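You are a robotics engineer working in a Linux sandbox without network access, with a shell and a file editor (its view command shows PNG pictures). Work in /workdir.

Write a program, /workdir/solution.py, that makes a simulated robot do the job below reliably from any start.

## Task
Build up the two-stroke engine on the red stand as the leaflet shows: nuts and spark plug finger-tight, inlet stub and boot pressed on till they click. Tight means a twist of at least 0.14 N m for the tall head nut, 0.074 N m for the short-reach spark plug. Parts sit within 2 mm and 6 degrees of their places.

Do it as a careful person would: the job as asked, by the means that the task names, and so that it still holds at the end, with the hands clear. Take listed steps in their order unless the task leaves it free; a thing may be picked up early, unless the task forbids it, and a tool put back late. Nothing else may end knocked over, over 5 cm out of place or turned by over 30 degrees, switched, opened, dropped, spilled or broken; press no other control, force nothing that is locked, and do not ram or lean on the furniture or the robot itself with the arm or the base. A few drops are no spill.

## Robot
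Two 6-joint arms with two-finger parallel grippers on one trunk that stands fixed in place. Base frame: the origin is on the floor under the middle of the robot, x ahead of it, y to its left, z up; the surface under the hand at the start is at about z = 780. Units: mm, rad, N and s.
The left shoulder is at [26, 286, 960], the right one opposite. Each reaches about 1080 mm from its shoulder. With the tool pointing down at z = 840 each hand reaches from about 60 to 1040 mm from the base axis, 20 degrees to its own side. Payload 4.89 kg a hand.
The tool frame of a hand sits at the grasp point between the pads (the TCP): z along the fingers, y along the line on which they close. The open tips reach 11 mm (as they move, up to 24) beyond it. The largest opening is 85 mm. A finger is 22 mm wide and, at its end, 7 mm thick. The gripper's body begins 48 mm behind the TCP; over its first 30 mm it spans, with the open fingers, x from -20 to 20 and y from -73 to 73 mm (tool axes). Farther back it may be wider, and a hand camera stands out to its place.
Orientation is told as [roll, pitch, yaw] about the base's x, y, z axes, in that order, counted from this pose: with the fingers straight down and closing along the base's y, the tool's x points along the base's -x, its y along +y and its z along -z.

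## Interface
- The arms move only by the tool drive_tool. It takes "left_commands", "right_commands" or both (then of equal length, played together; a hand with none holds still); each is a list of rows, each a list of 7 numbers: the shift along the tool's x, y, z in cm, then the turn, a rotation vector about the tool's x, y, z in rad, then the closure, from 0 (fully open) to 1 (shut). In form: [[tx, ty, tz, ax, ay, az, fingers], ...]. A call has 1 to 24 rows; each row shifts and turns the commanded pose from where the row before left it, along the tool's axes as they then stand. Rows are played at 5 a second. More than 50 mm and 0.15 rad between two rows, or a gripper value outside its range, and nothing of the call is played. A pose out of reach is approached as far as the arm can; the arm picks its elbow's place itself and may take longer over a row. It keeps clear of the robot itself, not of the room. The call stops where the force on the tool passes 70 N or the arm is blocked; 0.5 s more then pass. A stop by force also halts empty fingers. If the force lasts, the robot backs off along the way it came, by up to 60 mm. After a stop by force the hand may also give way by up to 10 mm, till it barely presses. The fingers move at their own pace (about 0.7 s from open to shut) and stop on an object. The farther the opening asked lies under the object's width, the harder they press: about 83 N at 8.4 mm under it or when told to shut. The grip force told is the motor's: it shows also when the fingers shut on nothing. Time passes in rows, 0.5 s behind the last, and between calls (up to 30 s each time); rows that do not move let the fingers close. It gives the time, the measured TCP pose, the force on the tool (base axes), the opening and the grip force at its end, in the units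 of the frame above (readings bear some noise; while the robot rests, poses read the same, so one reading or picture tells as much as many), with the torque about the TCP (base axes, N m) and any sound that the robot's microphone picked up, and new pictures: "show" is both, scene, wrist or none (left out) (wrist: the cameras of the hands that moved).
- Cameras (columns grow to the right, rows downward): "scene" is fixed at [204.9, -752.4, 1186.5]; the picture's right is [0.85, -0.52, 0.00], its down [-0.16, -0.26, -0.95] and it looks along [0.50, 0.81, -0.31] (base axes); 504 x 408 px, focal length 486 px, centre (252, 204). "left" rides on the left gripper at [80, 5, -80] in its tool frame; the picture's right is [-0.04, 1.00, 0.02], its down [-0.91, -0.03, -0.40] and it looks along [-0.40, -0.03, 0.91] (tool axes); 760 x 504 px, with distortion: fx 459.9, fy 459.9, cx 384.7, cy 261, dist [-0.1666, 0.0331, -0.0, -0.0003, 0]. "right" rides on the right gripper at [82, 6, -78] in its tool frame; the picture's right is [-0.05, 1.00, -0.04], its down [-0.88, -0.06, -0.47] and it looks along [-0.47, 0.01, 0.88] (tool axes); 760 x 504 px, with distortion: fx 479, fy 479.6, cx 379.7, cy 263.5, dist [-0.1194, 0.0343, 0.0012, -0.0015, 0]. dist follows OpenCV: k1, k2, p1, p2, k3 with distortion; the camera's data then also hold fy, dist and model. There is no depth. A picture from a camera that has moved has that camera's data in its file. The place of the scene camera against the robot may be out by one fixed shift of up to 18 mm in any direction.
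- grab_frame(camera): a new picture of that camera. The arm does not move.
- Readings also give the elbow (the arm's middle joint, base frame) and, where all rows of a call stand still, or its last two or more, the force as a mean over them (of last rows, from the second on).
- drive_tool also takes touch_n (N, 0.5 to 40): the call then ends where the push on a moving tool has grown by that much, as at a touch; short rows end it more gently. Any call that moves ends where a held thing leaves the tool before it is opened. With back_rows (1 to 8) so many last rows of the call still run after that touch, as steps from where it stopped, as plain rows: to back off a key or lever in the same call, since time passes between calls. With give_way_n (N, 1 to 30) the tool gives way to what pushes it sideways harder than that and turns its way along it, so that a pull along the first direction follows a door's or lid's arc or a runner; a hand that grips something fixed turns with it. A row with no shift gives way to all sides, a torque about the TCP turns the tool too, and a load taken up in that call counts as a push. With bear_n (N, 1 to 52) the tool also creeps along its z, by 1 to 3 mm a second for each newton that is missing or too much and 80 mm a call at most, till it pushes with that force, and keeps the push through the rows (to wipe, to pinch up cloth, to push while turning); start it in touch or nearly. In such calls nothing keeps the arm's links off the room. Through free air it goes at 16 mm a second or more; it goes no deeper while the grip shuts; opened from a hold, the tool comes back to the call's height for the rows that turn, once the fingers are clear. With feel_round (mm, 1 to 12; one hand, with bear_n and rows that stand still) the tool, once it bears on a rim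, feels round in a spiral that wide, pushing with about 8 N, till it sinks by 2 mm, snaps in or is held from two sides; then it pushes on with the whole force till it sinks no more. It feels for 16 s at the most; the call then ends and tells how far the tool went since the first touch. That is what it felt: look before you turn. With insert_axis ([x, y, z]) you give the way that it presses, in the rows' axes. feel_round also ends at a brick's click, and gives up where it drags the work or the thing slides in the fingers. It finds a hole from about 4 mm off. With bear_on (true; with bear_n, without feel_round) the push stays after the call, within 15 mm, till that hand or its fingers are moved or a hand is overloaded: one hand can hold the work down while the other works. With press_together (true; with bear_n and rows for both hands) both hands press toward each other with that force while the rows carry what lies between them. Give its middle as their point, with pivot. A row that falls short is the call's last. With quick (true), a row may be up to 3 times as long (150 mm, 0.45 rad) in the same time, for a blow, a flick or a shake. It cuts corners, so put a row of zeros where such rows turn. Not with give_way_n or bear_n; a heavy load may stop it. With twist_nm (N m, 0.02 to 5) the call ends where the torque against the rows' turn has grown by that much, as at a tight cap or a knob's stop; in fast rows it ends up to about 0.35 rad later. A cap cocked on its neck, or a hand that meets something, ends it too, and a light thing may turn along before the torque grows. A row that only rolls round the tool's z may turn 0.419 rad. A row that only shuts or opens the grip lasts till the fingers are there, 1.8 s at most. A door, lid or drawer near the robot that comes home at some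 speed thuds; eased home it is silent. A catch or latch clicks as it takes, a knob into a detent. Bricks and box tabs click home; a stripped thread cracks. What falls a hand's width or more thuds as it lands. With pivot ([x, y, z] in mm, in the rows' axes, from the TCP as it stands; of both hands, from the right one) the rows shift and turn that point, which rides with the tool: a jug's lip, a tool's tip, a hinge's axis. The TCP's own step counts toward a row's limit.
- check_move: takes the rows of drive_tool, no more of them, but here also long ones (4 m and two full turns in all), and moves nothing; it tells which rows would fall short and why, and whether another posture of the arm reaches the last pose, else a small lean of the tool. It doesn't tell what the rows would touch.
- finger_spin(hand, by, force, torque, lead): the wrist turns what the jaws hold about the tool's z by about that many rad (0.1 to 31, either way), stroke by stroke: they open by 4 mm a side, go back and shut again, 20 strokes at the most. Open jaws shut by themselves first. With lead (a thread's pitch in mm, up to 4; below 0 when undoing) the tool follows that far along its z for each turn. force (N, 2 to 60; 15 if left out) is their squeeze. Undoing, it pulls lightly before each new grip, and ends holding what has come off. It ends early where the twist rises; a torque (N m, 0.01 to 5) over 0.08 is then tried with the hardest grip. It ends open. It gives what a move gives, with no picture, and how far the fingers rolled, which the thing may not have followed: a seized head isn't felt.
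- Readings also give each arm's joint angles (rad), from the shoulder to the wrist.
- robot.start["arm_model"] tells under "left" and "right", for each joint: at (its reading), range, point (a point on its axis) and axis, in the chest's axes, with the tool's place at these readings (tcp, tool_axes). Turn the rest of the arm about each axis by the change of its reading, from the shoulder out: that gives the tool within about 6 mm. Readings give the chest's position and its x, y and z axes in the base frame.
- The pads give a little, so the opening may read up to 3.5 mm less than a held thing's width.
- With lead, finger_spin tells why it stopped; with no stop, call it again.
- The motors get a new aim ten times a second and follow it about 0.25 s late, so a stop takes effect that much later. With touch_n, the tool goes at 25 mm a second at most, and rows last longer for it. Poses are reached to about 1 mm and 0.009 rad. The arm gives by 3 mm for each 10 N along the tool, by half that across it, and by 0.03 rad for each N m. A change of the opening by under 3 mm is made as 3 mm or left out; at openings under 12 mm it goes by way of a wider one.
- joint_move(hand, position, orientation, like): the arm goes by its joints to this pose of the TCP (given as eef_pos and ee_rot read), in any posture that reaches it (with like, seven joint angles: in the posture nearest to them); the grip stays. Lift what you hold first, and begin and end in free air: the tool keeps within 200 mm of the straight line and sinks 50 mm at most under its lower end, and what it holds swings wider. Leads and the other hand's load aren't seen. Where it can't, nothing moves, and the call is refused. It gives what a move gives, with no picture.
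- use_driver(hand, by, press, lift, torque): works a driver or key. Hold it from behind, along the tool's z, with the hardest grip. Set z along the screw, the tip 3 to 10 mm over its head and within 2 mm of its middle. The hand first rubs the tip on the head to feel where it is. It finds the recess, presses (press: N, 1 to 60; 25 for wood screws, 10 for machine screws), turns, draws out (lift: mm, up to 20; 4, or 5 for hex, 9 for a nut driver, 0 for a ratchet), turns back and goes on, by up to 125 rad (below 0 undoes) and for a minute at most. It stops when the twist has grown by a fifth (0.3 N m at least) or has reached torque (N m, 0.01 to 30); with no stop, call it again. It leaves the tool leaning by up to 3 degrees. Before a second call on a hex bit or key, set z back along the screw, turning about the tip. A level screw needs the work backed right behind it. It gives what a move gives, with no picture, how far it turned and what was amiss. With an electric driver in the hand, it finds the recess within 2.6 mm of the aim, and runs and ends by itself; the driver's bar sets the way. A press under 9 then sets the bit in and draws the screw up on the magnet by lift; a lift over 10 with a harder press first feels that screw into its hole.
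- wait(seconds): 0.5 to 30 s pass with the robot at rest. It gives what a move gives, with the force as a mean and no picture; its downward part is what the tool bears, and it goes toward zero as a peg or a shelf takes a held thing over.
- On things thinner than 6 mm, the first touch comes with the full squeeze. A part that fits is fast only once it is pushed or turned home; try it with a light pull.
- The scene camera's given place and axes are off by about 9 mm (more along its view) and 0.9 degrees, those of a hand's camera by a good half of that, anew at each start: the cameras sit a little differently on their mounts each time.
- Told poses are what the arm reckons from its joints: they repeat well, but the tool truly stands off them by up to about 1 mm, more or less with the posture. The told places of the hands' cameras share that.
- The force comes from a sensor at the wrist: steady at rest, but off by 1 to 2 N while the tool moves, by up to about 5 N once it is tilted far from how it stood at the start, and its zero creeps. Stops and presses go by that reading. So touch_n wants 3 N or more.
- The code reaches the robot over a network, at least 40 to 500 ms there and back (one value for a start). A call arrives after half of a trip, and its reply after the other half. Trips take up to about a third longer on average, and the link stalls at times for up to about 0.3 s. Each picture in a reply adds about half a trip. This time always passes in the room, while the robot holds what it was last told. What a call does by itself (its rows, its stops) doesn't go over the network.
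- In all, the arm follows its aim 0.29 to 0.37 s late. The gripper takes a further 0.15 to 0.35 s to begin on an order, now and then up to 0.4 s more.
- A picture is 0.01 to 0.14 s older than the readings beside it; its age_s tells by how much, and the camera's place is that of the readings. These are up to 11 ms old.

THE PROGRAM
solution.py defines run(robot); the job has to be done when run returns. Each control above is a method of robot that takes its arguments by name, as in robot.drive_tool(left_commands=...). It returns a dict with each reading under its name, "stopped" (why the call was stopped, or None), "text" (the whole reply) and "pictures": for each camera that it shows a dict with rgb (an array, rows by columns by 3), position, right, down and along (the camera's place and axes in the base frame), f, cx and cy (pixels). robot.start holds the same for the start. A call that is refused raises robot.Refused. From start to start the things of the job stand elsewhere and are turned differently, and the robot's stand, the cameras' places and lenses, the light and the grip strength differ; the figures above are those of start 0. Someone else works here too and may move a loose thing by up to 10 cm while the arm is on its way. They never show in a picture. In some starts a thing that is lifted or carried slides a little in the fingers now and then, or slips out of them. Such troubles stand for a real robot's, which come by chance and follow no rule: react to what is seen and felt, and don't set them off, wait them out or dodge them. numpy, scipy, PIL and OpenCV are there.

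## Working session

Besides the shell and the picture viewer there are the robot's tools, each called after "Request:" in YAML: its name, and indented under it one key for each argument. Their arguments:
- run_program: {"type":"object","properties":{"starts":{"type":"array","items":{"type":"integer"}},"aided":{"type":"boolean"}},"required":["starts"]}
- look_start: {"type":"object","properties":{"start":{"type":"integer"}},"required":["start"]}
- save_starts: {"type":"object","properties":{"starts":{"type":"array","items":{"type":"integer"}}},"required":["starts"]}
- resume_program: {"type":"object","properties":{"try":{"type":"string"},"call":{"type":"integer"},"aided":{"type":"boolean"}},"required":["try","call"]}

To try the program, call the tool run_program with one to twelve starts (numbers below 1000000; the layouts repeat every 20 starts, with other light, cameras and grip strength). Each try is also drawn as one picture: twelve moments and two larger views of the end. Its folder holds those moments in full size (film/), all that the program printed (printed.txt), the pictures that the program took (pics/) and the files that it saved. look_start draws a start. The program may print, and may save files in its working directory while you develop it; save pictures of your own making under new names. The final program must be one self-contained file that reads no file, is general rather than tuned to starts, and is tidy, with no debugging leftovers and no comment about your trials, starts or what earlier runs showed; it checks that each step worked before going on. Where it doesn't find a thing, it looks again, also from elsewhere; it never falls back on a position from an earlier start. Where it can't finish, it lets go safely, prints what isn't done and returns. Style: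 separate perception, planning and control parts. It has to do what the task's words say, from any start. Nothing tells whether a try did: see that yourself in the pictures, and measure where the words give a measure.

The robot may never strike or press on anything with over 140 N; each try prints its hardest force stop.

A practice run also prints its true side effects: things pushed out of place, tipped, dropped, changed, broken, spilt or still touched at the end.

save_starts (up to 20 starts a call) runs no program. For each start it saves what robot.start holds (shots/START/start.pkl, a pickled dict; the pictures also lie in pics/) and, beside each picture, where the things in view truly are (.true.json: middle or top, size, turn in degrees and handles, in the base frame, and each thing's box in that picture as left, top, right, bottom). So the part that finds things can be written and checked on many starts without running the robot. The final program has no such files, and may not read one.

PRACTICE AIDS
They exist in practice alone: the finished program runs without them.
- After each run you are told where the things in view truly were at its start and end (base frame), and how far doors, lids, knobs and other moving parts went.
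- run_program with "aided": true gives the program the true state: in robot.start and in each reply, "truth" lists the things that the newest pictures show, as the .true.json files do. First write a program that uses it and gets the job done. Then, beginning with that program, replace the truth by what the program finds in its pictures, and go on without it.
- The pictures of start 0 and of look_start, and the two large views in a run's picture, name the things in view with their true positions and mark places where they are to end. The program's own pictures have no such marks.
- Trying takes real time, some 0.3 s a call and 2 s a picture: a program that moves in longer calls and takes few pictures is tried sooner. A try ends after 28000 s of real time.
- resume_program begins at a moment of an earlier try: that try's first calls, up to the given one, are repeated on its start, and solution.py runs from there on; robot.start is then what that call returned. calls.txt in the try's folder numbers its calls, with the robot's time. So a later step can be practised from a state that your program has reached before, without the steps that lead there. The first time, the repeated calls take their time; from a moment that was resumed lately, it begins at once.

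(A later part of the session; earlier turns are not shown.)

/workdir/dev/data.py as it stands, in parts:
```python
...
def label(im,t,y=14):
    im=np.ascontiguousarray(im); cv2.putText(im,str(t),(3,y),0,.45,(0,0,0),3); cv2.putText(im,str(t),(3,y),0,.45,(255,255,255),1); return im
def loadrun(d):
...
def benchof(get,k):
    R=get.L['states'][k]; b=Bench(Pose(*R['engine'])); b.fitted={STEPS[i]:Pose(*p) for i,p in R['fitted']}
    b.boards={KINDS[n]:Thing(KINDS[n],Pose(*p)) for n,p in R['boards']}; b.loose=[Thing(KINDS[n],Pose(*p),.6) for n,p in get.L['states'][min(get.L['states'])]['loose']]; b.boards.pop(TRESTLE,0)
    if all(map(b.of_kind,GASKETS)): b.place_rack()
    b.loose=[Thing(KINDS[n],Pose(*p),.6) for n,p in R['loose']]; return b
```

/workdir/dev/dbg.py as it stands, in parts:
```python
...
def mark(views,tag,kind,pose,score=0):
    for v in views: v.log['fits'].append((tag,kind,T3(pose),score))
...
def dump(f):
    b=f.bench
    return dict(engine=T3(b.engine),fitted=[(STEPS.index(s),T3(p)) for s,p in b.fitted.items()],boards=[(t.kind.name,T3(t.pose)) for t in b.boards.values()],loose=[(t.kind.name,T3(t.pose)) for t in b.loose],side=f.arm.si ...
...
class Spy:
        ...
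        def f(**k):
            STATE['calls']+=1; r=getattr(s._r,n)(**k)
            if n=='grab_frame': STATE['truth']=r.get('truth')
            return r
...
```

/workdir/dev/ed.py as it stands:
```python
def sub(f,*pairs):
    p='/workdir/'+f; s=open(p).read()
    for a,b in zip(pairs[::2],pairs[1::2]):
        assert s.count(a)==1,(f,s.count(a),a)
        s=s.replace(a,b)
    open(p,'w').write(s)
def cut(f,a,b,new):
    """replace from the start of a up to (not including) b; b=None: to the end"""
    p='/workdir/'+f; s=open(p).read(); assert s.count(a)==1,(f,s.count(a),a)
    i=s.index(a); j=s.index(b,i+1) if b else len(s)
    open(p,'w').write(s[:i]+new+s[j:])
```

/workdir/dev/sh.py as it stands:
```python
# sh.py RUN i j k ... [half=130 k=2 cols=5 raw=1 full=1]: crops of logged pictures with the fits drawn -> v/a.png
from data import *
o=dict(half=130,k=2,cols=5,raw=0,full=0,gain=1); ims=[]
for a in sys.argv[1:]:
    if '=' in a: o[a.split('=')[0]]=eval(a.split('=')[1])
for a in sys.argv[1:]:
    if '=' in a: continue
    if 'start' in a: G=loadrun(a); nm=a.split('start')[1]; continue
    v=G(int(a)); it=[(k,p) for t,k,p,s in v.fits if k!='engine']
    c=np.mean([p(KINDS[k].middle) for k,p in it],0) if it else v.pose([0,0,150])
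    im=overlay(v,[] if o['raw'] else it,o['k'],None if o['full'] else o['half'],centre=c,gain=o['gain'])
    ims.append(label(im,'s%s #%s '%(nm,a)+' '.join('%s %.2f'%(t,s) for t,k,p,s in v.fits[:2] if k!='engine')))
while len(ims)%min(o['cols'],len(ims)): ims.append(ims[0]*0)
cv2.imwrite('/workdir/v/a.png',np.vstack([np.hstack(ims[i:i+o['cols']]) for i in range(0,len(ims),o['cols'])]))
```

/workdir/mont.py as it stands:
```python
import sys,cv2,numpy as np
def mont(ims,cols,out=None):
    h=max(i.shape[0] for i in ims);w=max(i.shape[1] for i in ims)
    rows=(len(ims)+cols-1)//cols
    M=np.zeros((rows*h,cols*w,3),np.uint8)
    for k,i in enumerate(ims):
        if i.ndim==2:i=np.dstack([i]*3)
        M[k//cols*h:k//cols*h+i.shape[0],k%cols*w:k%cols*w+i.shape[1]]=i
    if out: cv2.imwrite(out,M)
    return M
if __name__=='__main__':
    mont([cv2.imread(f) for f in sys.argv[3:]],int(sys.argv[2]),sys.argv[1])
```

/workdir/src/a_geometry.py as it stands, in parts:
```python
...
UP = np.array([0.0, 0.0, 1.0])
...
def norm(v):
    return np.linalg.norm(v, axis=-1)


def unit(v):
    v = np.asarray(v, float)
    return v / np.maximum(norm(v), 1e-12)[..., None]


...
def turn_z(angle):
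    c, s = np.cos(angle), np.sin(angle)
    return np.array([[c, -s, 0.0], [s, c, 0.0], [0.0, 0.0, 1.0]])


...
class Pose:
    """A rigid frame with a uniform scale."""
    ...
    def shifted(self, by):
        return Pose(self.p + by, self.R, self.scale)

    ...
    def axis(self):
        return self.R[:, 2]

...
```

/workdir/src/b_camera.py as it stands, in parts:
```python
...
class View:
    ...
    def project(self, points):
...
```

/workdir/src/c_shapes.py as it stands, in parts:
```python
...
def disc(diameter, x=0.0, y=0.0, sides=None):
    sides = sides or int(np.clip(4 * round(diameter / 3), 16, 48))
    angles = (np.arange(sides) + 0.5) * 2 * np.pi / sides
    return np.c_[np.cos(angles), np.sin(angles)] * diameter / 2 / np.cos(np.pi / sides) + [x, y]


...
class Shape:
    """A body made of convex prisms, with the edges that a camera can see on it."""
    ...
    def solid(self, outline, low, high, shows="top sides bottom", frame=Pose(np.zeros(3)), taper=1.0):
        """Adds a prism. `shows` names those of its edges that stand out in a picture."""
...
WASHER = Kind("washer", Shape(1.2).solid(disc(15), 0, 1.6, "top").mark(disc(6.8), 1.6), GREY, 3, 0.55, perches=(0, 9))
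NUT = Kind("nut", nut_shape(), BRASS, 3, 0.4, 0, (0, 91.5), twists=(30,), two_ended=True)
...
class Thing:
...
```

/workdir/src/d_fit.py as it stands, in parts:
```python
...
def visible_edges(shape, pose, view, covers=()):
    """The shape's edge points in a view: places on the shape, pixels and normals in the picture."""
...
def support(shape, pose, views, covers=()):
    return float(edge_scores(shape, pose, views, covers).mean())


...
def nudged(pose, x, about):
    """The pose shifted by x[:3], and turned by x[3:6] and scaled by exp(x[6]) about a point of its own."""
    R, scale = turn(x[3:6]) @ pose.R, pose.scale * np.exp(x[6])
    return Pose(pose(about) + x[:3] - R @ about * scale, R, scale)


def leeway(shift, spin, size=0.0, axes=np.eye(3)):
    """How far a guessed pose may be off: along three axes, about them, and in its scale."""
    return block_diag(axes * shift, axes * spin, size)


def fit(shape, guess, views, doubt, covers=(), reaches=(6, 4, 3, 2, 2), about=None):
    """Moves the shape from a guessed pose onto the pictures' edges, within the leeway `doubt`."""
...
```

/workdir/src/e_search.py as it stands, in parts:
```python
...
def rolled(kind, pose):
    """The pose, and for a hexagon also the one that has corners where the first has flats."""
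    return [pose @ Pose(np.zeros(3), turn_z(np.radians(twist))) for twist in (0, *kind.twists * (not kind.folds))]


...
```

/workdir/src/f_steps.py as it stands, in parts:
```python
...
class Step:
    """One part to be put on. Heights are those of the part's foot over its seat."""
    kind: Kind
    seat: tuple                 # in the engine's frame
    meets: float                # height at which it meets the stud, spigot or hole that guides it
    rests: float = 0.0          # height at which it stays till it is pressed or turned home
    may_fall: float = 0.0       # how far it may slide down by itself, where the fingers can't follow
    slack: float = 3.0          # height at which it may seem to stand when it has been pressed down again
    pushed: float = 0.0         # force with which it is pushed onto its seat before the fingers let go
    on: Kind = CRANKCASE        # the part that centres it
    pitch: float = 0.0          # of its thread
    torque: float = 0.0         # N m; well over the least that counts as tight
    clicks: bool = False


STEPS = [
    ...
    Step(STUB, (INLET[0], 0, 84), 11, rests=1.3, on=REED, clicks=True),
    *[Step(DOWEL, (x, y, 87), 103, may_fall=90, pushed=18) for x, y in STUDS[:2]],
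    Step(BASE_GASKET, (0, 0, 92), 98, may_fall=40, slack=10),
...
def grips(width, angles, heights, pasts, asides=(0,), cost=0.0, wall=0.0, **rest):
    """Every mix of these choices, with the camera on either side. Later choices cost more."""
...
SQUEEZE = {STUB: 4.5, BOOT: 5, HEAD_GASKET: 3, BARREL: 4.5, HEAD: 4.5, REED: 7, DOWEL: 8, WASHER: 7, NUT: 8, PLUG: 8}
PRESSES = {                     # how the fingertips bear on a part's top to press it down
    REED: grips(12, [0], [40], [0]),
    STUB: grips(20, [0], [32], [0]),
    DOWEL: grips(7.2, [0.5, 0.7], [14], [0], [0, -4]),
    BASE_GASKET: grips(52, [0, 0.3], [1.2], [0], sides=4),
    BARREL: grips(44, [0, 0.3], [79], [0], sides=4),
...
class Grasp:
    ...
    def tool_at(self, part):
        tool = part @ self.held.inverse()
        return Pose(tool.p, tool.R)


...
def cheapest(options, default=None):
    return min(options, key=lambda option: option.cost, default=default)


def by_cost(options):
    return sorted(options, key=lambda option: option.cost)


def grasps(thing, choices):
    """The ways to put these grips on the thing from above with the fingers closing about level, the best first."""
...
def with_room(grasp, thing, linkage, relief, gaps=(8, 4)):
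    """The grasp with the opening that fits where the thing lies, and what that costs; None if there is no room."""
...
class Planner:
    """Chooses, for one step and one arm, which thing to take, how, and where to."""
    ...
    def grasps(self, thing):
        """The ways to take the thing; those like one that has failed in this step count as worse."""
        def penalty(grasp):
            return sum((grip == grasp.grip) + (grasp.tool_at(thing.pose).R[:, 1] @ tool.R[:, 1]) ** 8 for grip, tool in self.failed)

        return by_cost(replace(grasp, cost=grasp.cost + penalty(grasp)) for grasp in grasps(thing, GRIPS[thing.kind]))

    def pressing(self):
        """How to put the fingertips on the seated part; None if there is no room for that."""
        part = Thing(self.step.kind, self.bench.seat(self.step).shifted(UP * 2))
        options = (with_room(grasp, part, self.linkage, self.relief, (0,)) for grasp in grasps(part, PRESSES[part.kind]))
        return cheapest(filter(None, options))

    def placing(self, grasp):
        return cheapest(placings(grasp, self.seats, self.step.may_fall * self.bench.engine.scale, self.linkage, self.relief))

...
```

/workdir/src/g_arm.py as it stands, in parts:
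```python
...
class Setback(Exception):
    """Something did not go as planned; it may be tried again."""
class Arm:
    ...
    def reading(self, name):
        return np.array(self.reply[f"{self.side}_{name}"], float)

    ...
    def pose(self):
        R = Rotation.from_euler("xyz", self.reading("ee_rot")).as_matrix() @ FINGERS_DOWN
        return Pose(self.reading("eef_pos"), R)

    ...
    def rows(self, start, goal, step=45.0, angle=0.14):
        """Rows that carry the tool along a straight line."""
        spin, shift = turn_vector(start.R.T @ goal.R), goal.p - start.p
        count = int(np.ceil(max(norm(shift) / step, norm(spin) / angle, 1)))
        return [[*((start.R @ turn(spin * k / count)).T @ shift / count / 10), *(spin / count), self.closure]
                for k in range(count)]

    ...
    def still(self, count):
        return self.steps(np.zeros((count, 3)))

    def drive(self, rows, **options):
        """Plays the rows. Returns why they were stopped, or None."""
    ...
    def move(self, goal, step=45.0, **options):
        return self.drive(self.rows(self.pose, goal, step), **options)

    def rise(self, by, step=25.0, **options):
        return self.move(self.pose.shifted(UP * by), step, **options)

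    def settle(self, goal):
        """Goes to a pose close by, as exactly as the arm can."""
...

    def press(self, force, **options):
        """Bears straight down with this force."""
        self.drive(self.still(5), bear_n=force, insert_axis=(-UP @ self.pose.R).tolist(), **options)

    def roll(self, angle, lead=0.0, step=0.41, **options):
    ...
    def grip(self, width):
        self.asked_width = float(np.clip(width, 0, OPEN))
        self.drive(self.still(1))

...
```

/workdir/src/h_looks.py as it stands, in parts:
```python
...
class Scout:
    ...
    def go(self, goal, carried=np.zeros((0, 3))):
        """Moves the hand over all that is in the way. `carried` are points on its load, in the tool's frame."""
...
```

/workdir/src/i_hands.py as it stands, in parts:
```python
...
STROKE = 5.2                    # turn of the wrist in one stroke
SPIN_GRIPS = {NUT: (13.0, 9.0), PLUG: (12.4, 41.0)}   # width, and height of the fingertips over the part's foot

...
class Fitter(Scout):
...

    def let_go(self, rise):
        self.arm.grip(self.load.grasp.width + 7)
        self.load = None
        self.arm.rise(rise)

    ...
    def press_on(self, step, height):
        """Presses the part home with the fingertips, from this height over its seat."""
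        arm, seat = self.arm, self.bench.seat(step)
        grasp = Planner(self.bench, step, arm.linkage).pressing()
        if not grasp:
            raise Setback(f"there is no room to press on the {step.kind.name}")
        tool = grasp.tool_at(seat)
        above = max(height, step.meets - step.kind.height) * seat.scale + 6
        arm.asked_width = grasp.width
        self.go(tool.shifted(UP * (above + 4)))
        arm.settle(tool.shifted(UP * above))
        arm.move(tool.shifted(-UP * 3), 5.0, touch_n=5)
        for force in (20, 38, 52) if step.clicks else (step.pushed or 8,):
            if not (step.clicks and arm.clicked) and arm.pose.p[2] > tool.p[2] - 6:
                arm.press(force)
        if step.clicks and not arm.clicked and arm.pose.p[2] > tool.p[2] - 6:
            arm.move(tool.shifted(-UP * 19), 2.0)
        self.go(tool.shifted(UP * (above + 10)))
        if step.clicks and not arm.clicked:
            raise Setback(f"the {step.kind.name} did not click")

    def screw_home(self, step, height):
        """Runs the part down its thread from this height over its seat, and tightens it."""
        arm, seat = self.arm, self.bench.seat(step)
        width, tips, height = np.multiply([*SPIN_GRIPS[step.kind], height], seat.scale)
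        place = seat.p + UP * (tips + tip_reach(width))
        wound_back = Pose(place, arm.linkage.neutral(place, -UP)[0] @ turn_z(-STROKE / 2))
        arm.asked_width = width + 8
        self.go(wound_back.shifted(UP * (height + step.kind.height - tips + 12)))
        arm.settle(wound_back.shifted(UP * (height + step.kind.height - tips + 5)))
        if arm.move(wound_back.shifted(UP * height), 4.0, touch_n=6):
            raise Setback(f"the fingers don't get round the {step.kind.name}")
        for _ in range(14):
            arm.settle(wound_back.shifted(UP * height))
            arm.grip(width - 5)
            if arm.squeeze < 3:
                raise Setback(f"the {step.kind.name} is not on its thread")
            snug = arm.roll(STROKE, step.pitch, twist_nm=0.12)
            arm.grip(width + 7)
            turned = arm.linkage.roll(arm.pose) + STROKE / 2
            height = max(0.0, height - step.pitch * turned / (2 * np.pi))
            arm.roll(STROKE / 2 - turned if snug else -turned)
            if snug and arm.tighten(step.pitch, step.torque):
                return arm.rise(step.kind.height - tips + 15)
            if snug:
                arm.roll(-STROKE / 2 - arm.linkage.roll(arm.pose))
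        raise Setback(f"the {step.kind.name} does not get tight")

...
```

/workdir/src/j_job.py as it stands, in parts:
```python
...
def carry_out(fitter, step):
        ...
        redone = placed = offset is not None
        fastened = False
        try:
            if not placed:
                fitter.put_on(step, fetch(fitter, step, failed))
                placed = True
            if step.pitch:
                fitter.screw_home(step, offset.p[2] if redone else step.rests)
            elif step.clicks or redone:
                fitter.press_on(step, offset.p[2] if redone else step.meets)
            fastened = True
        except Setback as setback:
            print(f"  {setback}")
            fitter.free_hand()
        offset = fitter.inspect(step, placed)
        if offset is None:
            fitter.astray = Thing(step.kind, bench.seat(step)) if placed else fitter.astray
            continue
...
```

```bash
cd /workdir && python3 - <<'EOF'
import sys; sys.path.insert(0,'dev')
from ed import *
sub('src/f_steps.py',
'''    clicks: bool = False
''','''    clicks: bool = False
    snug: bool = False          # whether it has to be twisted down the last of the way
''',
'may_fall=90, pushed=18)','may_fall=90, slack=2.0, snug=True)',
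'DOWEL: grips(7.2, [0.5, 0.7], [14], [0], [0, -4]),','DOWEL: grips(9.9, [0.5, 0.7], [13], [2.5], [4]),',
'''# how the fingertips bear on a part's top to press it down''','''# where the fingertips go on a part's top to press it down''')
cut('src/f_steps.py','    def pressing(self):','    def placing(self','''    def pressing(self, gaps=(0,), twists=(0,)):
        """How to put the fingertips on the seated part, with room to twist it so far; None if there is no such way."""
        kind, seat = self.step.kind, self.bench.seat(self.step)
        parts = [Thing(kind, seat @ Pose(UP * 2, turn_z(twist))) for twist in twists]
        options = ([with_room(grasp, part, self.linkage, self.relief, gaps) for part in parts]
                   for grasp in grasps(Thing(kind, seat), PRESSES[kind]))
        return cheapest(by_cost(ways)[-1] for ways in options if all(ways))

''')
sub('src/g_arm.py',
'''    def press(self, force, **options):
        """Bears straight down with this force."""
        self.drive(self.still(5), bear_n=force, insert_axis=(-UP @ self.pose.R).tolist(), **options)
''','''    def press(self, force, rows=None, **options):
        """Bears straight down with this force."""
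        self.drive(rows or self.still(5), bear_n=force, insert_axis=(-UP @ self.pose.R).tolist(), **options)

    def wring(self, force, centre, twists):
        """Bears down while it turns to each of these angles, about the upright through a centre."""
        poses = [Pose(centre, turn_z(twist)) @ self.pose.shifted(-centre) for twist in (0, *twists)]
        self.press(force, [row for start, goal in zip(poses, poses[1:]) for row in self.rows(start, goal, angle=0.06)])

    def ease(self):
        """Takes most of a downward push off the tool, without lifting it."""
        push = self.reading("force")[2]
        if push > 9:
            self.rise(0.2 * push)
''')
sub('src/i_hands.py',
'''SPIN_GRIPS =''','''TO_AND_FRO = (0.17, -0.17, 0.0)
SPIN_GRIPS =''',
'''    def let_go(self, rise):
''','''    def let_go(self, rise):
        self.arm.ease()
''',
'''            arm.move(tool.shifted(-UP * 19), 2.0)
''','''            arm.move(tool.shifted(-UP * 19), 2.0)
        if step.kind is WASHER:     # the fingers may have slid down round it
            arm.ease()
            arm.grip(arm.width + 5)
''',
'''    def screw_home(self''','''    def twist_home(self, step, height):
        """Takes the part by its top, at this height over its seat, and works it down with a twist to and fro."""
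        arm, seat = self.arm, self.bench.seat(step)
        grasp = Planner(self.bench, step, arm.linkage).pressing((8, 4), TO_AND_FRO)
        if not grasp:
            raise Setback(f"there is no room to take hold of the {step.kind.name}")
        tool = grasp.tool_at(seat).shifted(UP * max(height, 2.0))
        arm.asked_width = grasp.opening
        self.go(tool.shifted(UP * 22))
        arm.settle(tool.shifted(UP * 14))
        if arm.move(tool, 4.0, touch_n=5):
            raise Setback(f"the fingers don't get round the {step.kind.name}")
        arm.grip(grasp.width - SQUEEZE[step.kind])
        arm.wring(20, seat.p, TO_AND_FRO)
        arm.ease()
        arm.grip(grasp.opening)
        arm.rise(step.meets + 15)

    def screw_home(self''')
sub('src/j_job.py',
'''            elif step.clicks or redone:
''','''            elif step.snug:
                fitter.twist_home(step, offset.p[2] if redone else step.rests)
            elif step.clicks or redone:
''')
EOF
cat src/f_room.py src/f_plan.py | grep -v "^$"; dev/st.sh 035_start205 13 9 110; dev/st.sh 035_start214 14 14 110
```

```text
# =====================================================================================
# Planning: room for the hand
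# =====================================================================================
class Relief:
    """The heights of all that stands on the bench, on a square grid round a centre."""
    def __init__(self, table_z, bodies, centre, cell, known=None, cells=1200):
        self.cell, self.origin = cell, centre[:2] - cell * cells / 2
        heights = np.full((cells, cells), table_z, np.float32)
        for corners in sorted((pose(c) for shape, pose in bodies for c in shape.corners), key=lambda c: c[:, 2].max()):
            self._fill(heights, corners, corners[:, 2].max())
        if known is not None:
            # Away from the ground that has been looked over, tall things may stand.
            away = cv2.distanceTransform(self._fill(np.ones((cells, cells), np.uint8), known, 0), cv2.DIST_L2, 3)
            heights = np.maximum(heights, np.float32(table_z) + np.clip(2 * (away * cell - 90), 0, 300))
        self._grown = {0: heights}
    def _fill(self, image, points, value):
        outline = np.round((points[:, :2] - self.origin) / self.cell * 16).astype(np.int32)
        return cv2.fillConvexPoly(image, cv2.convexHull(outline), float(value), shift=4)
    def heights(self, points, margin=0):
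        """The height under each point, with every outline grown (or shrunk) by the margin."""
        if margin not in self._grown:
            size = 2 * round(abs(margin) / self.cell) + 1
            form = cv2.MORPH_ELLIPSE if size < 60 else cv2.MORPH_RECT
            reshape = cv2.dilate if margin > 0 else cv2.erode
            self._grown[margin] = reshape(self._grown[0], cv2.getStructuringElement(form, (size, size)))
        heights = self._grown[margin]
        columns, rows = np.clip(np.round((points[:, :2] - self.origin) / self.cell), 0, len(heights) - 1).astype(int).T
        return heights[rows, columns]
    def rise(self, points, margin=0):
        """How far the points would have to be raised to be clear."""
        return float(np.max(self.heights(points, margin) - points[:, 2]))
def box_points(low, high, spacing):
    points = np.array(list(product(*(np.linspace(a, b, int((b - a) / spacing) + 2) for a, b in zip(low, high)))))
    return points[(np.isclose(points, low) | np.isclose(points, high)).any(1)]
@lru_cache(maxsize=None)
def hand_points(width):
    """Points on the gripper and its camera, in the tool's frame."""
    finger = np.vstack([box_points((-half, near, back), (half, far, tip), spacing)
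                        for (half, near, far, back, tip), spacing in zip(finger_boxes(width), (2, 2.5, 4, 4))])
    bevel = np.abs(finger[:, 0]) + finger[:, 2] > tip_reach(width) + 9.4
    link = np.linspace((width / 2 + 31, tip_reach(width) - 47), (62 + 7 * width / OPEN, -61 - 27 * width / OPEN), 14)
    finger = np.vstack([finger[~bevel], [(x, y, z) for x in range(-14, 15, 4) for y, z in link]])
    body = [np.c_[disc(78, sides=60), np.full(60, z)] for z in range(-80, -200, -8)]
    return np.vstack([finger, finger * [1, -1, 1], *body, box_points((40, -22, -120), (66, 22, -92), 4),
                      box_points((64, -24, -115), (108, 28, -66), 4)])
def arm_points(linkage, pose, width):
    return np.vstack([pose(hand_points(round(width))), linkage.knuckles(pose)])
def route(linkage, relief, start, goal, width, carried):
    """Poses that lead up, across and down to the goal, well over all that stands in between."""
    level = 18 + max(pose.p[2] + relief.rise(np.vstack([arm_points(linkage, pose, width), pose(carried)]), 16)
                     for pose in [start, *linkage.between(start, goal, 15.0)])
    return [pose.shifted(UP * max(0.0, level - pose.p[2])) for pose in (start, goal)] + [goal]
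def viewpoints(linkage, relief, camera, target, distance, angles):
    """Free tool poses that turn the camera on the target, one for each pair of a yaw and a lean that can be had."""
    outward = heading(target - linkage.base)
    for yaw, lean in angles:
        R = tool_axes(outward + yaw, lean)
        for factor in (1.0, 1.12, 1.25, 1.4):
            pose = Pose(target - R @ camera(unit([0, -0.12, 1]) * distance * factor), R)
            if linkage.reaches(pose) and relief.rise(arm_points(linkage, pose, OPEN), 16) < -10:
                yield pose
                break
# =====================================================================================
# Planning: what an arm can reach
# =====================================================================================
BOWL = np.array([(x, y, -np.sqrt(50 - x * x - y * y)) for x, y in product(range(-7, 8), repeat=2)
                 if x * x + y * y <= 50]) / np.sqrt(50)      # points on the lower half of the unit sphere
class Linkage:
    """The arm's geometry, for the posture with the elbow up in which it starts."""
    def __init__(self, model, chest):
        points, axes = np.array(model["point"], float), np.array(model["axis"], float)
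        self.base = points[0] + chest
        self.offset = (points[6] - points[0]) @ axes[1]
        self.hand = abs((np.array(model["tcp"]) - points[5]) @ axes[6])
        self.wrist = abs((points[6] - points[5]) @ axes[5])
        self.span = norm(points[3] - points[0]) + norm(points[4] - points[3])
        self.parked = Pose(self.base * [1, 1.15, 1] + [270, 0, 290], tool_axes(0))   # out of the other arm's way
    def neutral(self, p, axis):
        """The tool's axes with the last joint at zero, the normal of the arm's plane and the forearm's end."""
        centre = p - self.hand * axis
        out = (centre - self.base) * FLAT
        normal = turn_z(heading(out) - np.arcsin(np.clip(self.offset / norm(out), -1, 1)))[:, 1]
        x = unit(np.cross(normal, axis))
        return np.array([x, np.cross(axis, x), axis]).T, normal, centre + self.wrist * x - self.offset * normal
    def roll(self, pose):
        return heading(self.neutral(pose.p, pose.axis)[0].T @ pose.R[:, 0])
    def reaches(self, pose):
        _, normal, forearm_end = self.neutral(pose.p, pose.axis)
        return (168 < norm(forearm_end - self.base) < self.span - 4 and abs(normal @ pose.axis) < 0.85
                and abs(self.roll(pose)) < 2.9)
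    def drawn_in(self, pose):
        """The pose, brought nearer on the level if the arm would have to stretch fully for it."""
        out = self.neutral(pose.p, pose.axis)[2] - self.base
        return pose.shifted(-unit(out * FLAT) * max(0.0, norm(out[:2]) - np.sqrt((self.span - 2) ** 2 - out[2] ** 2)))
    def knuckles(self, pose):
        """Points on the housings of the three wrist joints, and on the forearm."""
        _, normal, forearm_end = self.neutral(pose.p, pose.axis)
        out = forearm_end - self.base
        elbow = self.base + (out + unit(np.cross(out, normal)) * np.sqrt(max(0.0, self.span ** 2 - out @ out))) / 2
        joints = np.array([pose.p - self.hand * pose.axis, forearm_end + self.offset * normal, forearm_end])
        links = np.vstack([(joints[1:] + joints[:-1]) / 2, np.linspace(forearm_end, elbow, 8)[1:]])
        return np.vstack([joints[:, None] + 65 * BOWL, links[:, None] + 56 * BOWL]).reshape(-1, 3)
    def strain(self, pose):
        """A small cost for poses near the joints' limits."""
        _, normal, forearm_end = self.neutral(pose.p, pose.axis)
        stretch = max(0.0, norm(forearm_end - self.base) - self.span + 60) / 30
        return 0.03 * self.roll(pose) ** 2 + 2 * (normal @ pose.axis) ** 4 + stretch ** 2
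    def between(self, start, goal, step):
        """Poses along a straight line on which the last joint turns within its range."""
        swing = turn_vector(turn_between(start.axis, goal.axis))
        first, last = self.roll(start), self.roll(goal)
        count = int(np.ceil(max(norm(goal.p - start.p) / step, np.hypot(norm(swing), last - first) / 0.12, 1)))
        poses = []
        for share in np.arange(1, count + 1) / count:
            p = start.p + share * (goal.p - start.p)
            axes = self.neutral(p, turn(share * swing) @ start.axis)[0]
            poses.append(self.drawn_in(Pose(p, axes @ turn_z(first + share * (last - first)))))
        return poses
STEP 13 nut t 1102 call 526 real 3586
plan seat [ 482. -362. 801.] 0.7/0.7 a1.07 h10 p1.5 s0 open 8.0 fall 0.0
again #111 0.65 [-3.46 -0.79 -0.01] 31 deg
1115 to4 d[ 0.1 0. -14.6] F[-1.3 1. 2.4] Tz0.09 w21.6/0 
1116 to4 d[0.1 0. 0. ] F[-1.5 0.6 3.7] Tz0.12 w21.6/1 
1117 to4 d[ 0. 0.2 -0.1] F[-1.7 0.5 6.5] Tz0.04 w21.6/0 
the nut slipped out
search nu60
plan seat [ 479. -362. 800.] 1.3/0.4 a1.25 h10 p1.5 s0 open 8.0 fall 0.5
STEP 14 nut t 1391 call 553 real 3280
plan seat [ 453. -359. 803.] 2.3/2.3 a1.07 h15.5 p1.5 s0 open 8.0 fall 0.0
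again #107 0.52 [-0.09 4.14 0.02] 178 deg
the nut has moved
plan DETOUR nut [ 453. -355. 803.] 5.1/2.5 a1.57 h10 p1.5 s-8 open 8.0 fall 0.0
again #108 0.61 [ 1.03 -0.1 -0. ] 179 deg
the nut has moved
plan seat [ 454. -355. 803.] 1.8/1.8 a1.07 h15.5 p1.5 s0 open 8.0 fall 0.0
again #109 0.51 [-0.5 -0.04 -0.02] 1 deg
1432 to4 d[ 0.6 -0.2 -15.6] F[-0.3 -1.1 0.8] Tz-0.10 w21.6/0 
1439 d[-0.3 0.1 26.4] F[-0.3 -1. 0.4] Tz-0.10 w5.3/0 the held thing left the tool; the commanded pose is now t
the nut slipped out
search nu52
plan seat [ 455. -355. 803.] 2.3/2.3 a1.07 h13 p1.5 s0 open 8.0 fall 0.0
```

```bash
cd /workdir && grep -n -A9 "^NUT = \|^def nut" src/c_shapes.py | head -30; for d in runs/021_* runs/023_* runs/026_* runs/035_*; do awk -v d=${d#runs/} '/^STEP/{s=$2; if(p&&got)print p,"ok"; p="";got=0} s>=12&&s<=15&&/plan /{if(p&&got)print p,"ok"; match($0,/a-?[0-9.]* h[0-9.]* p-?[0-9.]* s-?[0-9]*( E)?/); p=substr($0,RSTART,RLENGTH); got=0} p&&/hand #/{got=1} p&&/slipped|missed/{print p,"SLIP",d; p=""}' $d/printed.txt; done | sort | uniq -c; cd dev; python3 sh.py 035_start214 107 108 109 half=120 k=3 cols=3
```

```text
179:def nut_shape():
180-    shape = Shape(1.2).solid(disc(13.7), 0, 1.3).solid(disc(12, sides=6), 1.3, 19.6, "top sides")
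181-    return shape.mark(disc(6), 20).mark(disc(7.6), 0, -1)
182-
183-
184-def plug_shape():
185-    shape = Shape(1.2).solid(disc(13.6), 0, 10.3, "sides bottom").solid(disc(19.2), 10.3, 18, "sides bottom")
186-    shape.solid(disc(20.6, sides=6), 18, 26).solid(disc(12.4), 26, 52, "sides")
187-    return shape.solid(disc(12.4), 52, 54, "sides", taper=0.55).solid(disc(6), 54, 61, "top sides")
188-
--
258:NUT = Kind("nut", nut_shape(), BRASS, 3, 0.4, 0, (0, 91.5), twists=(30,), two_ended=True)
259-PLUG = Kind("spark plug", plug_shape(), GREY, 4, 0.38, 0, (0, 90), twists=(30,), two_ended=True)
260-BOOT = Kind("boot", boot_shape(), (1.45, 0.55), 4, 0.42, 0, (0, 90), two_ended=True)
261-GASKETS = (BASE_GASKET, HEAD_GASKET)
262-PERCHES = {WASHER: (TRAY, [FLAT_PEG, *WASHER_POSTS]), **{kind: (kind, [(0, 0, 24)]) for kind in GASKETS}}
263-
264-
265-@dataclass(eq=False)
266-class Thing:
267-    kind: Kind
      4 a-1.07 h10 p1.5 s0 ok
      3 a-1.57 h10 p1 s0 E ok
      1 a-2.07 h7 p1 s0 ok
      1 a0.00 h14 p5 s0 ok
      1 a1.07 h10 p1.5 s0 SLIP 026_start113
      1 a1.07 h10 p1.5 s0 SLIP 035_start205
     69 a1.07 h10 p1.5 s0 ok
      3 a1.07 h13 p1.5 s0 ok
      1 a1.07 h15.5 p1.5 s0 SLIP 021_start6
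      1 a1.07 h15.5 p1.5 s0 SLIP 035_start214
      1 a1.07 h15.5 p1.5 s0 SLIP 035_start215
      2 a1.07 h15.5 p1.5 s0 ok
      1 a1.25 h10 p1.5 s0 SLIP 026_start107
      4 a1.25 h10 p1.5 s0 ok
      1 a1.25 h15.5 p1.5 s0 ok
      2 a1.57 h10 p-2.5 s0 E ok
      8 a1.57 h10 p1 s0 E ok
      1 a1.57 h10 p1 s7 E ok
      4 a1.57 h10 p1.5 s-8 ok
      4 a1.57 h10 p1.5 s0 ok
      2 a2.07 h7 p1 s0 ok
      3 a2.30 h7 p1 s0 ok
```

View /workdir/v/a.png

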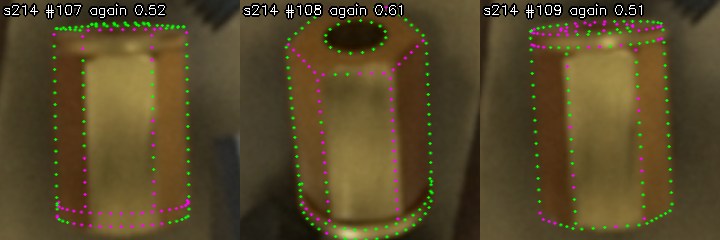

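```bash
cd /workdir && grep -H "again.* 1[5-8][0-9] deg" runs/02[136]_*/printed.txt runs/035_*/printed.txt | tr -s ' ' | cut -c6-90; cd dev && cat > t41.py <<'EOF'
from data import *
ims=[]
for r in sys.argv[1:]:
    g=loadrun(r); b=benchof(g,max(g.L['states'])); v=g(g.n-1)
    c=v.project(b.engine(UP*175)); im=v.rgb[:,:,::-1]
    k=340/(150*v.focal[0]/norm(v.pose.p-b.engine(UP*175)))
    ims.append(label(cv2.warpAffine(im,np.array([[k,0,170-k*c[0]],[0,k,170-k*c[1]]]),(340,340),flags=cv2.INTER_CUBIC),r))
while len(ims)%3: ims.append(ims[0]*0)
cv2.imwrite('/workdir/v/a.png',np.vstack([np.hstack(ims[i:i+3]) for i in range(0,len(ims),3)]))
EOF
python3 t41.py $(for s in 203 204 205 209 211 214 215 217 218; do echo 035_start$s; done)
```

```text
021_start0/printed.txt: again #108 0.59 [0.31 0.17 0. ] 178 deg
021_start3/printed.txt: again #93 0.66 [ 0.41 1.88 -0.01] 178 deg
021_start6/printed.txt: again #103 0.70 [-0.59 -4.08 0. ] 180 deg
023_start12/printed.txt: again #95 0.64 [ 0.21 -0.3 0.01] 179 deg
026_start101/printed.txt: again #92 0.63 [-0.46 -0.17 0. ] 180 deg
026_start113/printed.txt: again #108 0.43 [-2.61 4.82 0.01] 178 deg
026_start117/printed.txt: again #95 0.07 [-3.01 2.2 -0. ] 177 deg
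035_start204/printed.txt: again #117 0.57 [-0.39 -0.81 -0. ] 179 deg
035_start214/printed.txt: again #88 0.26 [ 0.75 -10.76 -0.01] 170 deg
035_start214/printed.txt: again #90 0.35 [-12.49 -0.01 0. ] 180 deg
035_start214/printed.txt: again #96 0.25 [11.72 0.87 0. ] 175 deg
035_start214/printed.txt: again #107 0.52 [-0.09 4.14 0.02] 178 deg
035_start214/printed.txt: again #108 0.61 [ 1.03 -0.1 -0. ] 179 deg
035_start217/printed.txt: again #105 0.60 [ 3.15 -2.49 0. ] 179 deg
```

View /workdir/v/a.png

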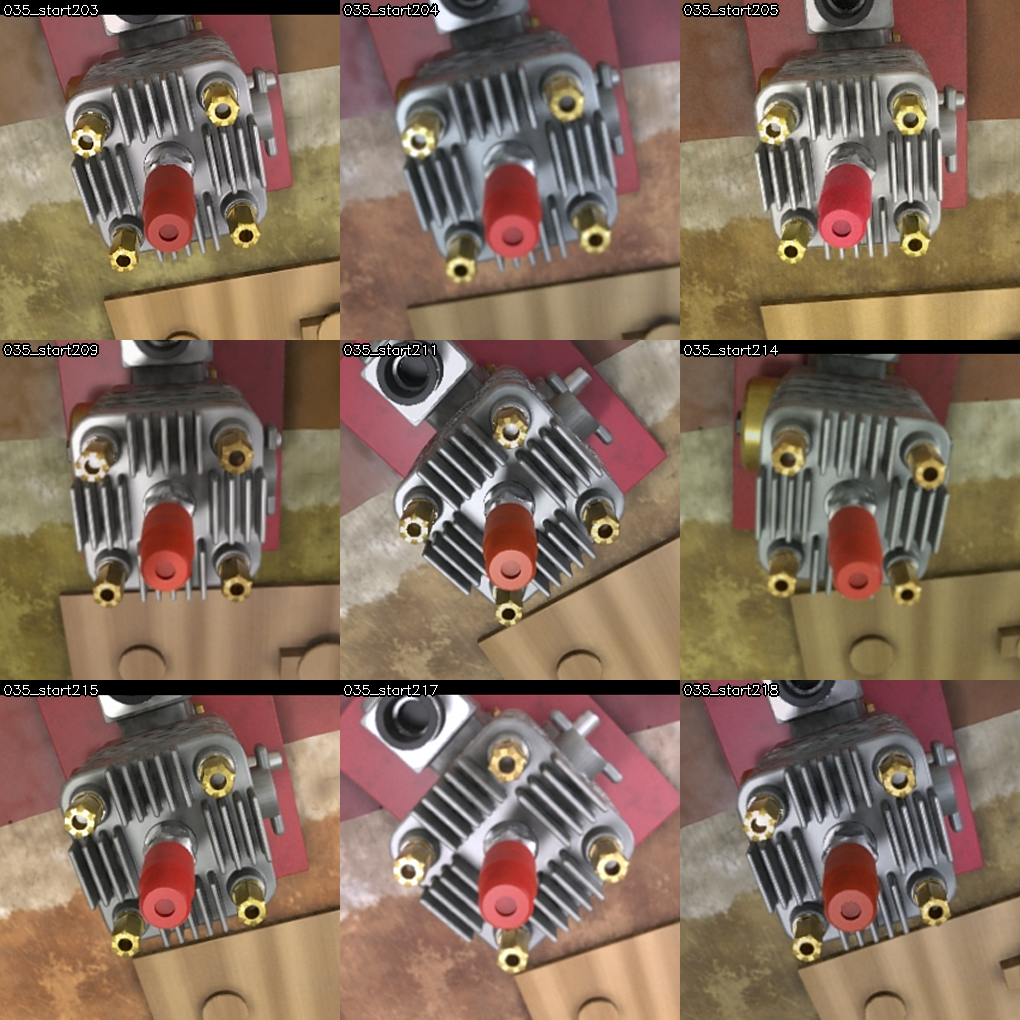

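```bash
cd /workdir/dev && cat > t42.py <<'EOF'
from data import *
D=[]
for d in sorted(glob.glob('/workdir/runs/035_*')+glob.glob('/workdir/runs/026_*')):
    if not os.path.exists(d+'/log.pkl'): continue
    g=loadrun(os.path.basename(d)); L=g.L['log']
    for i,e in enumerate(L[:-1]):
        if any(f[0]=='again' and f[1]=='nut' for f in e['fits']) and any(f[0]=='hand' for f in L[i+1]['fits']):
            D.append((os.path.basename(d),i))
pickle.dump(D,open('nuts.pkl','wb')); print(len(D))
ims=[]
for r,i in D[3::7][:12]:
    v=loadrun(r)(i); p=v.fits[-1][2]
    a,b=v.project(p(UP*0)),v.project(p(UP*20)); k=170/norm(b-a); u=(b-a)/norm(b-a); c=(a+b)/2
    A=k*np.array([[-u[1],u[0]],[-u[0],-u[1]]]); M=np.c_[A,np.array([110,130])-A@c]
    im=cv2.warpAffine(v.rgb[:,:,::-1],M,(220,260),flags=cv2.INTER_CUBIC)
    _,px,n=visible_edges(NUT.shape,p,v,())
    for q in px@A.T+M[:,2]: cv2.circle(im,tuple(np.round(q*8).astype(int)),5,(0,255,0),-1,cv2.LINE_AA,3)
    ims.append(label(im,r[-3:]+' %d'%i))
cv2.imwrite('/workdir/v/a.png',np.vstack([np.hstack(ims[i:i+4]) for i in range(0,12,4)]))
EOF
python3 t42.py; sed -n 1,75p ../src/c_shapes.py | grep -v "^$"; sed -n 24,70p ../src/d_fit.py | grep -v "^$"
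```

```text
87
# =====================================================================================
# Perception: shapes of the parts, at nominal size, with the origin at the foot of the axis
# =====================================================================================
def disc(diameter, x=0.0, y=0.0, sides=None):
    sides = sides or int(np.clip(4 * round(diameter / 3), 16, 48))
    angles = (np.arange(sides) + 0.5) * 2 * np.pi / sides
    return np.c_[np.cos(angles), np.sin(angles)] * diameter / 2 / np.cos(np.pi / sides) + [x, y]
def slab(width, depth, radius=0.0, x=0.0, y=0.0):
    """Outline of a rectangle with rounded corners."""
    outline = []
    for k, corner in enumerate([(1, 1), (-1, 1), (-1, -1), (1, -1)]):
        angles = np.pi / 2 * (k + np.linspace(0, 1, 3 + int(radius / 3) if radius else 1))
        middle = np.multiply(corner, [width / 2 - radius, depth / 2 - radius])
        outline.append(middle + radius * np.c_[np.cos(angles), np.sin(angles)])
    return np.vstack(outline) + [x, y]
class Shape:
    """A body made of convex prisms, with the edges that a camera can see on it."""
    def __init__(self, spacing=2.0, detail=50):
        self.spacing, self.detail = spacing, detail
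        self.planes, self.corners = [], []
        self.edges = np.zeros((0, 4, 3))        # place, tangent and the two faces' normals
        self.sharp = np.zeros(0, bool)
        self.skin = np.zeros((0, 3))
    def _along(self, a, b):
        count = max(1, int(round(norm(b - a) / self.spacing)))
        return a + np.outer((np.arange(count) + 0.5) / count, b - a)
    def _edge(self, a, b, one, other, sharp):
        rows = [(p, unit(b - a), one, other) for p in self._along(a, b)]
        self.edges = np.concatenate([self.edges, rows])
        self.sharp = np.r_[self.sharp, [sharp] * len(rows)]
    def solid(self, outline, low, high, shows="top sides bottom", frame=Pose(np.zeros(3)), taper=1.0):
        """Adds a prism. `shows` names those of its edges that stand out in a picture."""
        middle = outline.mean(0)
        foot = frame(np.c_[outline, np.full(len(outline), low)])
        top = frame(np.c_[middle + (outline - middle) * taper, np.full(len(outline), high)])
        walls = unit(np.cross(np.roll(foot, -1, 0) - foot, top - foot))
        normals = np.vstack([walls, frame.axis, -frame.axis])
        self.planes.append((normals, np.sum(normals * np.vstack([foot, top[0], foot[0]]), 1)))
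        self.corners.append(np.vstack([foot, top]))
        for i, wall in enumerate(walls):
            j = (i + 1) % len(walls)
            lines = {"top": (top[i], top[j], frame.axis, True),
                     "bottom": (foot[i], foot[j], -frame.axis, True),
                     "sides": (foot[i], top[i], walls[i - 1], wall @ walls[i - 1] < 0.6)}
            for name, (a, b, beside, sharp) in lines.items():
                self.skin = np.vstack([self.skin, a, self._along(a, b)])
                if name in shows:
                    self._edge(a, b, wall, beside, sharp)
        return self
    def mark(self, outline, z, facing=1, frame=Pose(np.zeros(3))):
        """Adds an outline that lies in a face, such as the rim of a hole."""
        ring = frame(np.c_[outline, np.full(len(outline), z)])
        for a, b in zip(ring, np.roll(ring, -1, 0)):
            self._edge(a, b, facing * frame.axis, facing * frame.axis, True)
        return self
    def join(self, other, frame=Pose(np.zeros(3))):
        """Adds another shape of the same scale."""
        for normals, offsets in other.planes:
            self.planes.append((normals @ frame.R.T, offsets + normals @ frame.R.T @ frame.p))
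        self.corners += [frame(corners) for corners in other.corners]
        edges = other.edges @ frame.R.T
        edges[:, 0] += frame.p
        self.edges, self.sharp = np.concatenate([self.edges, edges]), np.r_[self.sharp, other.sharp]
        self.skin = np.vstack([self.skin, frame(other.skin)])
def edge_offsets(view, pixels, normals, reach):
    """For each point, the distance along its normal to the most fitting edge, and how clear that is (0 to 1)."""
    steps = np.arange(-reach - 1, reach + 1.01, 0.5)
    line = pixels[:, None] + steps[None, :, None] * normals[:, None]
    along = (normals[:, ::-1] * [1, -1])[:, None]
    before, at, after = (sample(view.tones, line + k * along) for k in (-1, 0, 1))
    mean = (before + at + after) / 3
    across = np.sum((mean[:, 2:] - mean[:, :-2]) ** 2, 2)
    askew = np.sum((after - before) ** 2, 2)[:, 1:-1] / 4
    slope = np.sqrt(np.maximum(across - 3 * askew, 0))
    peak = (slope[:, 1:-1] >= slope[:, :-2]) & (slope[:, 1:-1] > slope[:, 2:])
    clarity = peak * slope[:, 1:-1] ** 2 / (slope[:, 1:-1] ** 2 + 0.04 ** 2)
    best = np.argmax(clarity * slope[:, 1:-1] ** 0.3 * np.exp(-0.5 * (steps[2:-2] / reach) ** 2), 1)
    rows = np.arange(len(best))
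    a, b, c = (np.sqrt(across[rows, best + k]) for k in range(3))
    return steps[best + 2] + 0.5 * np.clip((c - a) / (2 * (2 * b - a - c) + 1e-9), -1, 1), clarity[rows, best]
def edge_scores(shape, pose, views, covers=()):
    """For each visible point on the shape's edges, how well (0 to 1) the pictures bear it out."""
    scores = [np.zeros(8)]
    for view in views:
        _, pixels, normals = visible_edges(shape, pose, view, covers)
        if len(pixels):
            sharpness = max(0.9, 0.35 * view.focal[0] / norm(pose.p - view.pose.p))
            offsets, clarity = edge_offsets(view, pixels, normals, round(2 * sharpness))
            scores.append(clarity * np.exp(-0.5 * (offsets / sharpness) ** 2))
    return np.concatenate(scores)
def support(shape, pose, views, covers=()):
    return float(edge_scores(shape, pose, views, covers).mean())
def likeness(kind, pose, views, covers=()):
    """How well (0 to 1) the colour seen there suits the kind."""
    points = pose(kind.middle + 0.8 * (kind.shape.skin[::3] - kind.middle))
    pixels = [view.project(points) for view in views]
    colours = np.vstack([sample(view.rgb, at)[view.sees(at) & ~covered(points, view, covers)]
                         for view, at in zip(views, pixels)])
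    if not len(colours):
        return 0.0
    r, g, b = np.median(colours, 0)
    tint = np.array([r - g, (r + g) / 2 - b]) / ((r + g + b) / 3 + 10)
    tint = unit(tint) * min(norm(tint), max(norm(kind.tint), 0.75))
    return float(np.exp(-(norm(tint - kind.tint) / (0.42 + 0.3 * norm(kind.tint))) ** 4))
```

View /workdir/v/a.png

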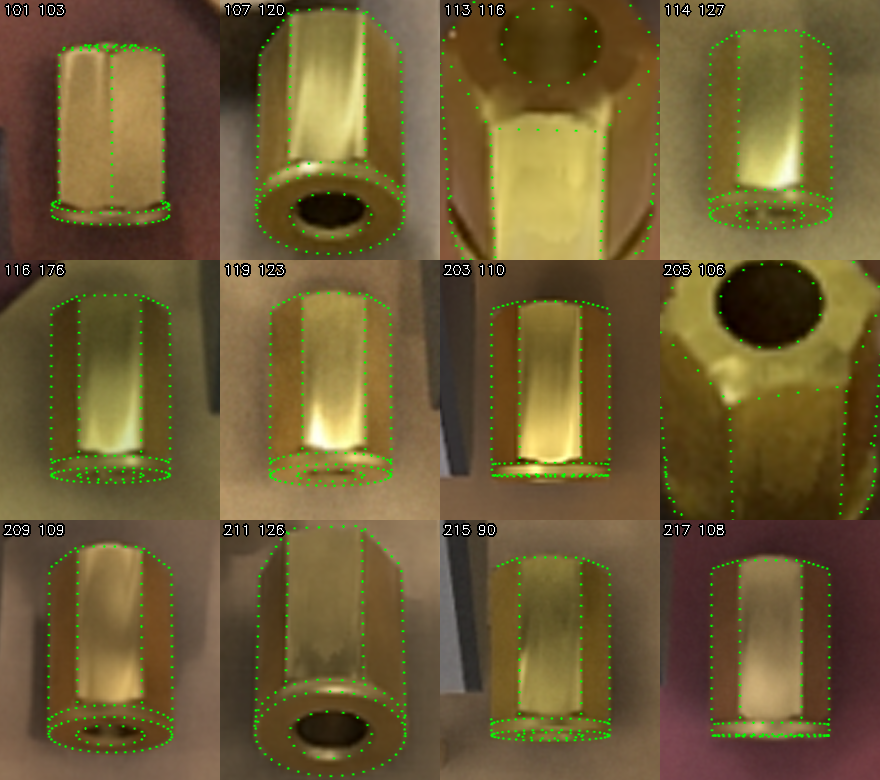

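```bash
cd /workdir/dev; cat > t43.py <<'EOF'
from data import *
D=pickle.load(open('nuts.pkl','rb'))
def mk(f,h,shows,fs="top sides bottom",top=19.6,hole=7.6):
    return Shape(1.2).solid(disc(13.7),0,f,fs).solid(disc(12,sides=6),h,top,shows).mark(disc(6),20).mark(disc(hole),0,-1)
S={'old':NUT.shape,'b2.2':mk(1.3,2.2,"top sides bottom"),'b2.6':mk(1.3,2.6,"top sides bottom"),'b2.4nt':mk(1.3,2.4,"top sides bottom","sides bottom"),'b2.4h':mk(1.3,2.4,"top sides bottom",hole=6.6),'b2.4f1':mk(1.0,2.4,"top sides bottom")}
out={k:[] for k in S}; side=[]
for r,i in D:
    g=loadrun(r)
    for j in (i,i+1):
        v=g(j); p=[f for f in v.fits if f[1]=='nut'][-1][2]
        if abs(p.axis[2])>.3: continue
        side.append((j-i,abs(unit(p.p-v.pose.p)@p.axis),r,j))
        for k,s in S.items():
            sc=[]
            for q in (p,nudged(p,np.r_[0,0,0,UP*np.pi,0],NUT.middle)):
                sc.append(max(support(s,fit(s,x,[v],leeway((3,3,0),(.03,.03,.2))),[v]) for x in rolled(NUT,q)))
            out[k].append(sc)
hand=np.array([s[0] for s in side])==1
for k,a in out.items():
    a=np.array(a); q=a[:,0]/a[:,1]
    print('%-7s'%k,'score %.2f'%a[:,0].mean(),'again',np.sort(q[~hand])[:6],np.median(q[~hand]).round(2),'hand',np.sort(q[hand])[:6],np.median(q[hand]).round(2))
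for j in np.argsort(q)[:8]: print(side[j],q[j].round(2))
EOF
time python3 t43.py
```

```text
old     score 0.61 again [1.05 1.07 1.08 1.09 1.09 1.09] 1.2 hand [0.92 0.94 0.97 0.98 0.98 1.01] 1.18
b2.2    score 0.58 again [1.11 1.11 1.13 1.13 1.14 1.16] 1.33 hand [0.87 0.89 0.91 1.01 1.05 1.05] 1.27
b2.6    score 0.56 again [1.09 1.1  1.11 1.11 1.11 1.15] 1.32 hand [0.82 0.82 0.98 1.   1.   1.05] 1.23
b2.4nt  score 0.57 again [0.97 0.99 0.99 1.01 1.01 1.02] 1.16 hand [0.89 0.95 0.96 0.98 1.   1.02] 1.16
b2.4h   score 0.57 again [1.09 1.11 1.12 1.12 1.13 1.16] 1.33 hand [0.84 0.91 0.97 1.01 1.02 1.02] 1.25
b2.4f1  score 0.56 again [1.05 1.07 1.09 1.1  1.1  1.11] 1.27 hand [0.88 0.96 1.03 1.03 1.04 1.04] 1.21
(1, np.float64(0.08624033994217409), '035_start205', 122) 0.88
(1, np.float64(0.023997158346741706), '035_start211', 120) 0.96
(1, np.float64(0.08007716517547417), '035_start205', 129) 1.03
(1, np.float64(0.13240552076393633), '035_start214', 122) 1.03
(1, np.float64(0.05778032751553979), '035_start203', 109) 1.04
(1, np.float64(0.01546308268166111), '026_start119', 129) 1.04
(1, np.float64(0.08274521344823091), '035_start205', 127) 1.04
(0, np.float64(0.08285880640552747), '035_start205', 128) 1.05
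real	0m22.639s
user	0m21.974s
sys	0m0.484s
```

```bash
cd /workdir/dev && sed -i "s/^S={.*/S={'b1.8':mk(1.3,1.8,'top sides bottom'),'b2.0':mk(1.3,2.0,'top sides bottom'),'b2.0h':mk(1.3,2.0,'top sides bottom',hole=6.6),'b2.1f1.5':mk(1.5,2.1,'top sides bottom',hole=6.6),'b2.0t':mk(1.3,2.0,'top sides bottom',top=19.3,hole=6.6)}/; s/^D=pickle.load(open('nuts.pkl','rb'))/D=pickle.load(open('nuts.pkl','rb'))/; /^for j in np.argsort/d" t43.py && python3 t43.py; cat t22.py; cat two.sh
```

```text
b1.8    score 0.59 again [1.1  1.13 1.14 1.14 1.15 1.15] 1.32 hand [0.88 0.94 1.   1.01 1.02 1.02] 1.28
b2.0    score 0.59 again [1.12 1.13 1.14 1.14 1.15 1.16] 1.32 hand [0.88 0.95 1.   1.02 1.07 1.08] 1.27
b2.0h   score 0.59 again [1.11 1.12 1.12 1.13 1.15 1.16] 1.32 hand [0.87 0.95 1.   1.06 1.07 1.08] 1.28
b2.1f1.5 score 0.58 again [1.11 1.11 1.12 1.13 1.14 1.14] 1.32 hand [0.89 0.93 1.01 1.02 1.05 1.07] 1.27
b2.0t   score 0.58 again [1.12 1.12 1.14 1.16 1.16 1.17] 1.32 hand [0.91 0.92 0.93 0.93 0.99 1.03] 1.28
# full small-part search on recorded surveys, and single-dowel / single-nut / single washer search with the others known
from t20 import *
N={'reed':REED,'holl':DOWEL,'head':WASHER,'rubb':STUB,'tall':NUT}
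for r in RUNS[int(sys.argv[1])::2]:
    try: G,V,T=surveyed(r); b=benchof(G,0)
    except Exception as e: continue
    old=b.loose; b.loose=[t for t in b.loose if t.kind not in SMALL_PARTS]; t0=time.time()
    W=Counter(s.kind for s in STEPS if s.kind in SMALL_PARTS)
    F=b.search(W,b.boards[TRAY].pose.p,210,V); o=[]; t1=time.time()
    for k in W:
        o.append(k.name[:2].upper())
        for f in F:
            if f.kind is k:
                d=min([norm(np.array(t['centre'])-f.middle) for t in T if N.get(t['name'][:4]) is k]+[norm(t.middle-f.middle) for t in old if t.kind is k and k in (PLUG,BOOT)]+[999])
                o.append('%.0f'%(f.score*100)+('' if d<7 else '?'))
    b.loose+=F
    F=b.search({k:1 for k in (DOWEL,NUT,WASHER)},b.boards[TRAY].pose.p,210,V)
    print(r[9:],*o,'| false',*['%s%.0f'%(f.kind.name[0],f.score*100) for f in F],'t%.0f'%(t1-t0),flush=True)
#!/bin/bash
export OMP_NUM_THREADS=1 OPENBLAS_NUM_THREADS=1; cd /workdir/dev
python3 $1 0 > /tmp/a 2>&1 &  python3 $1 1 > /tmp/b 2>&1; wait; cat /tmp/a /tmp/b
```

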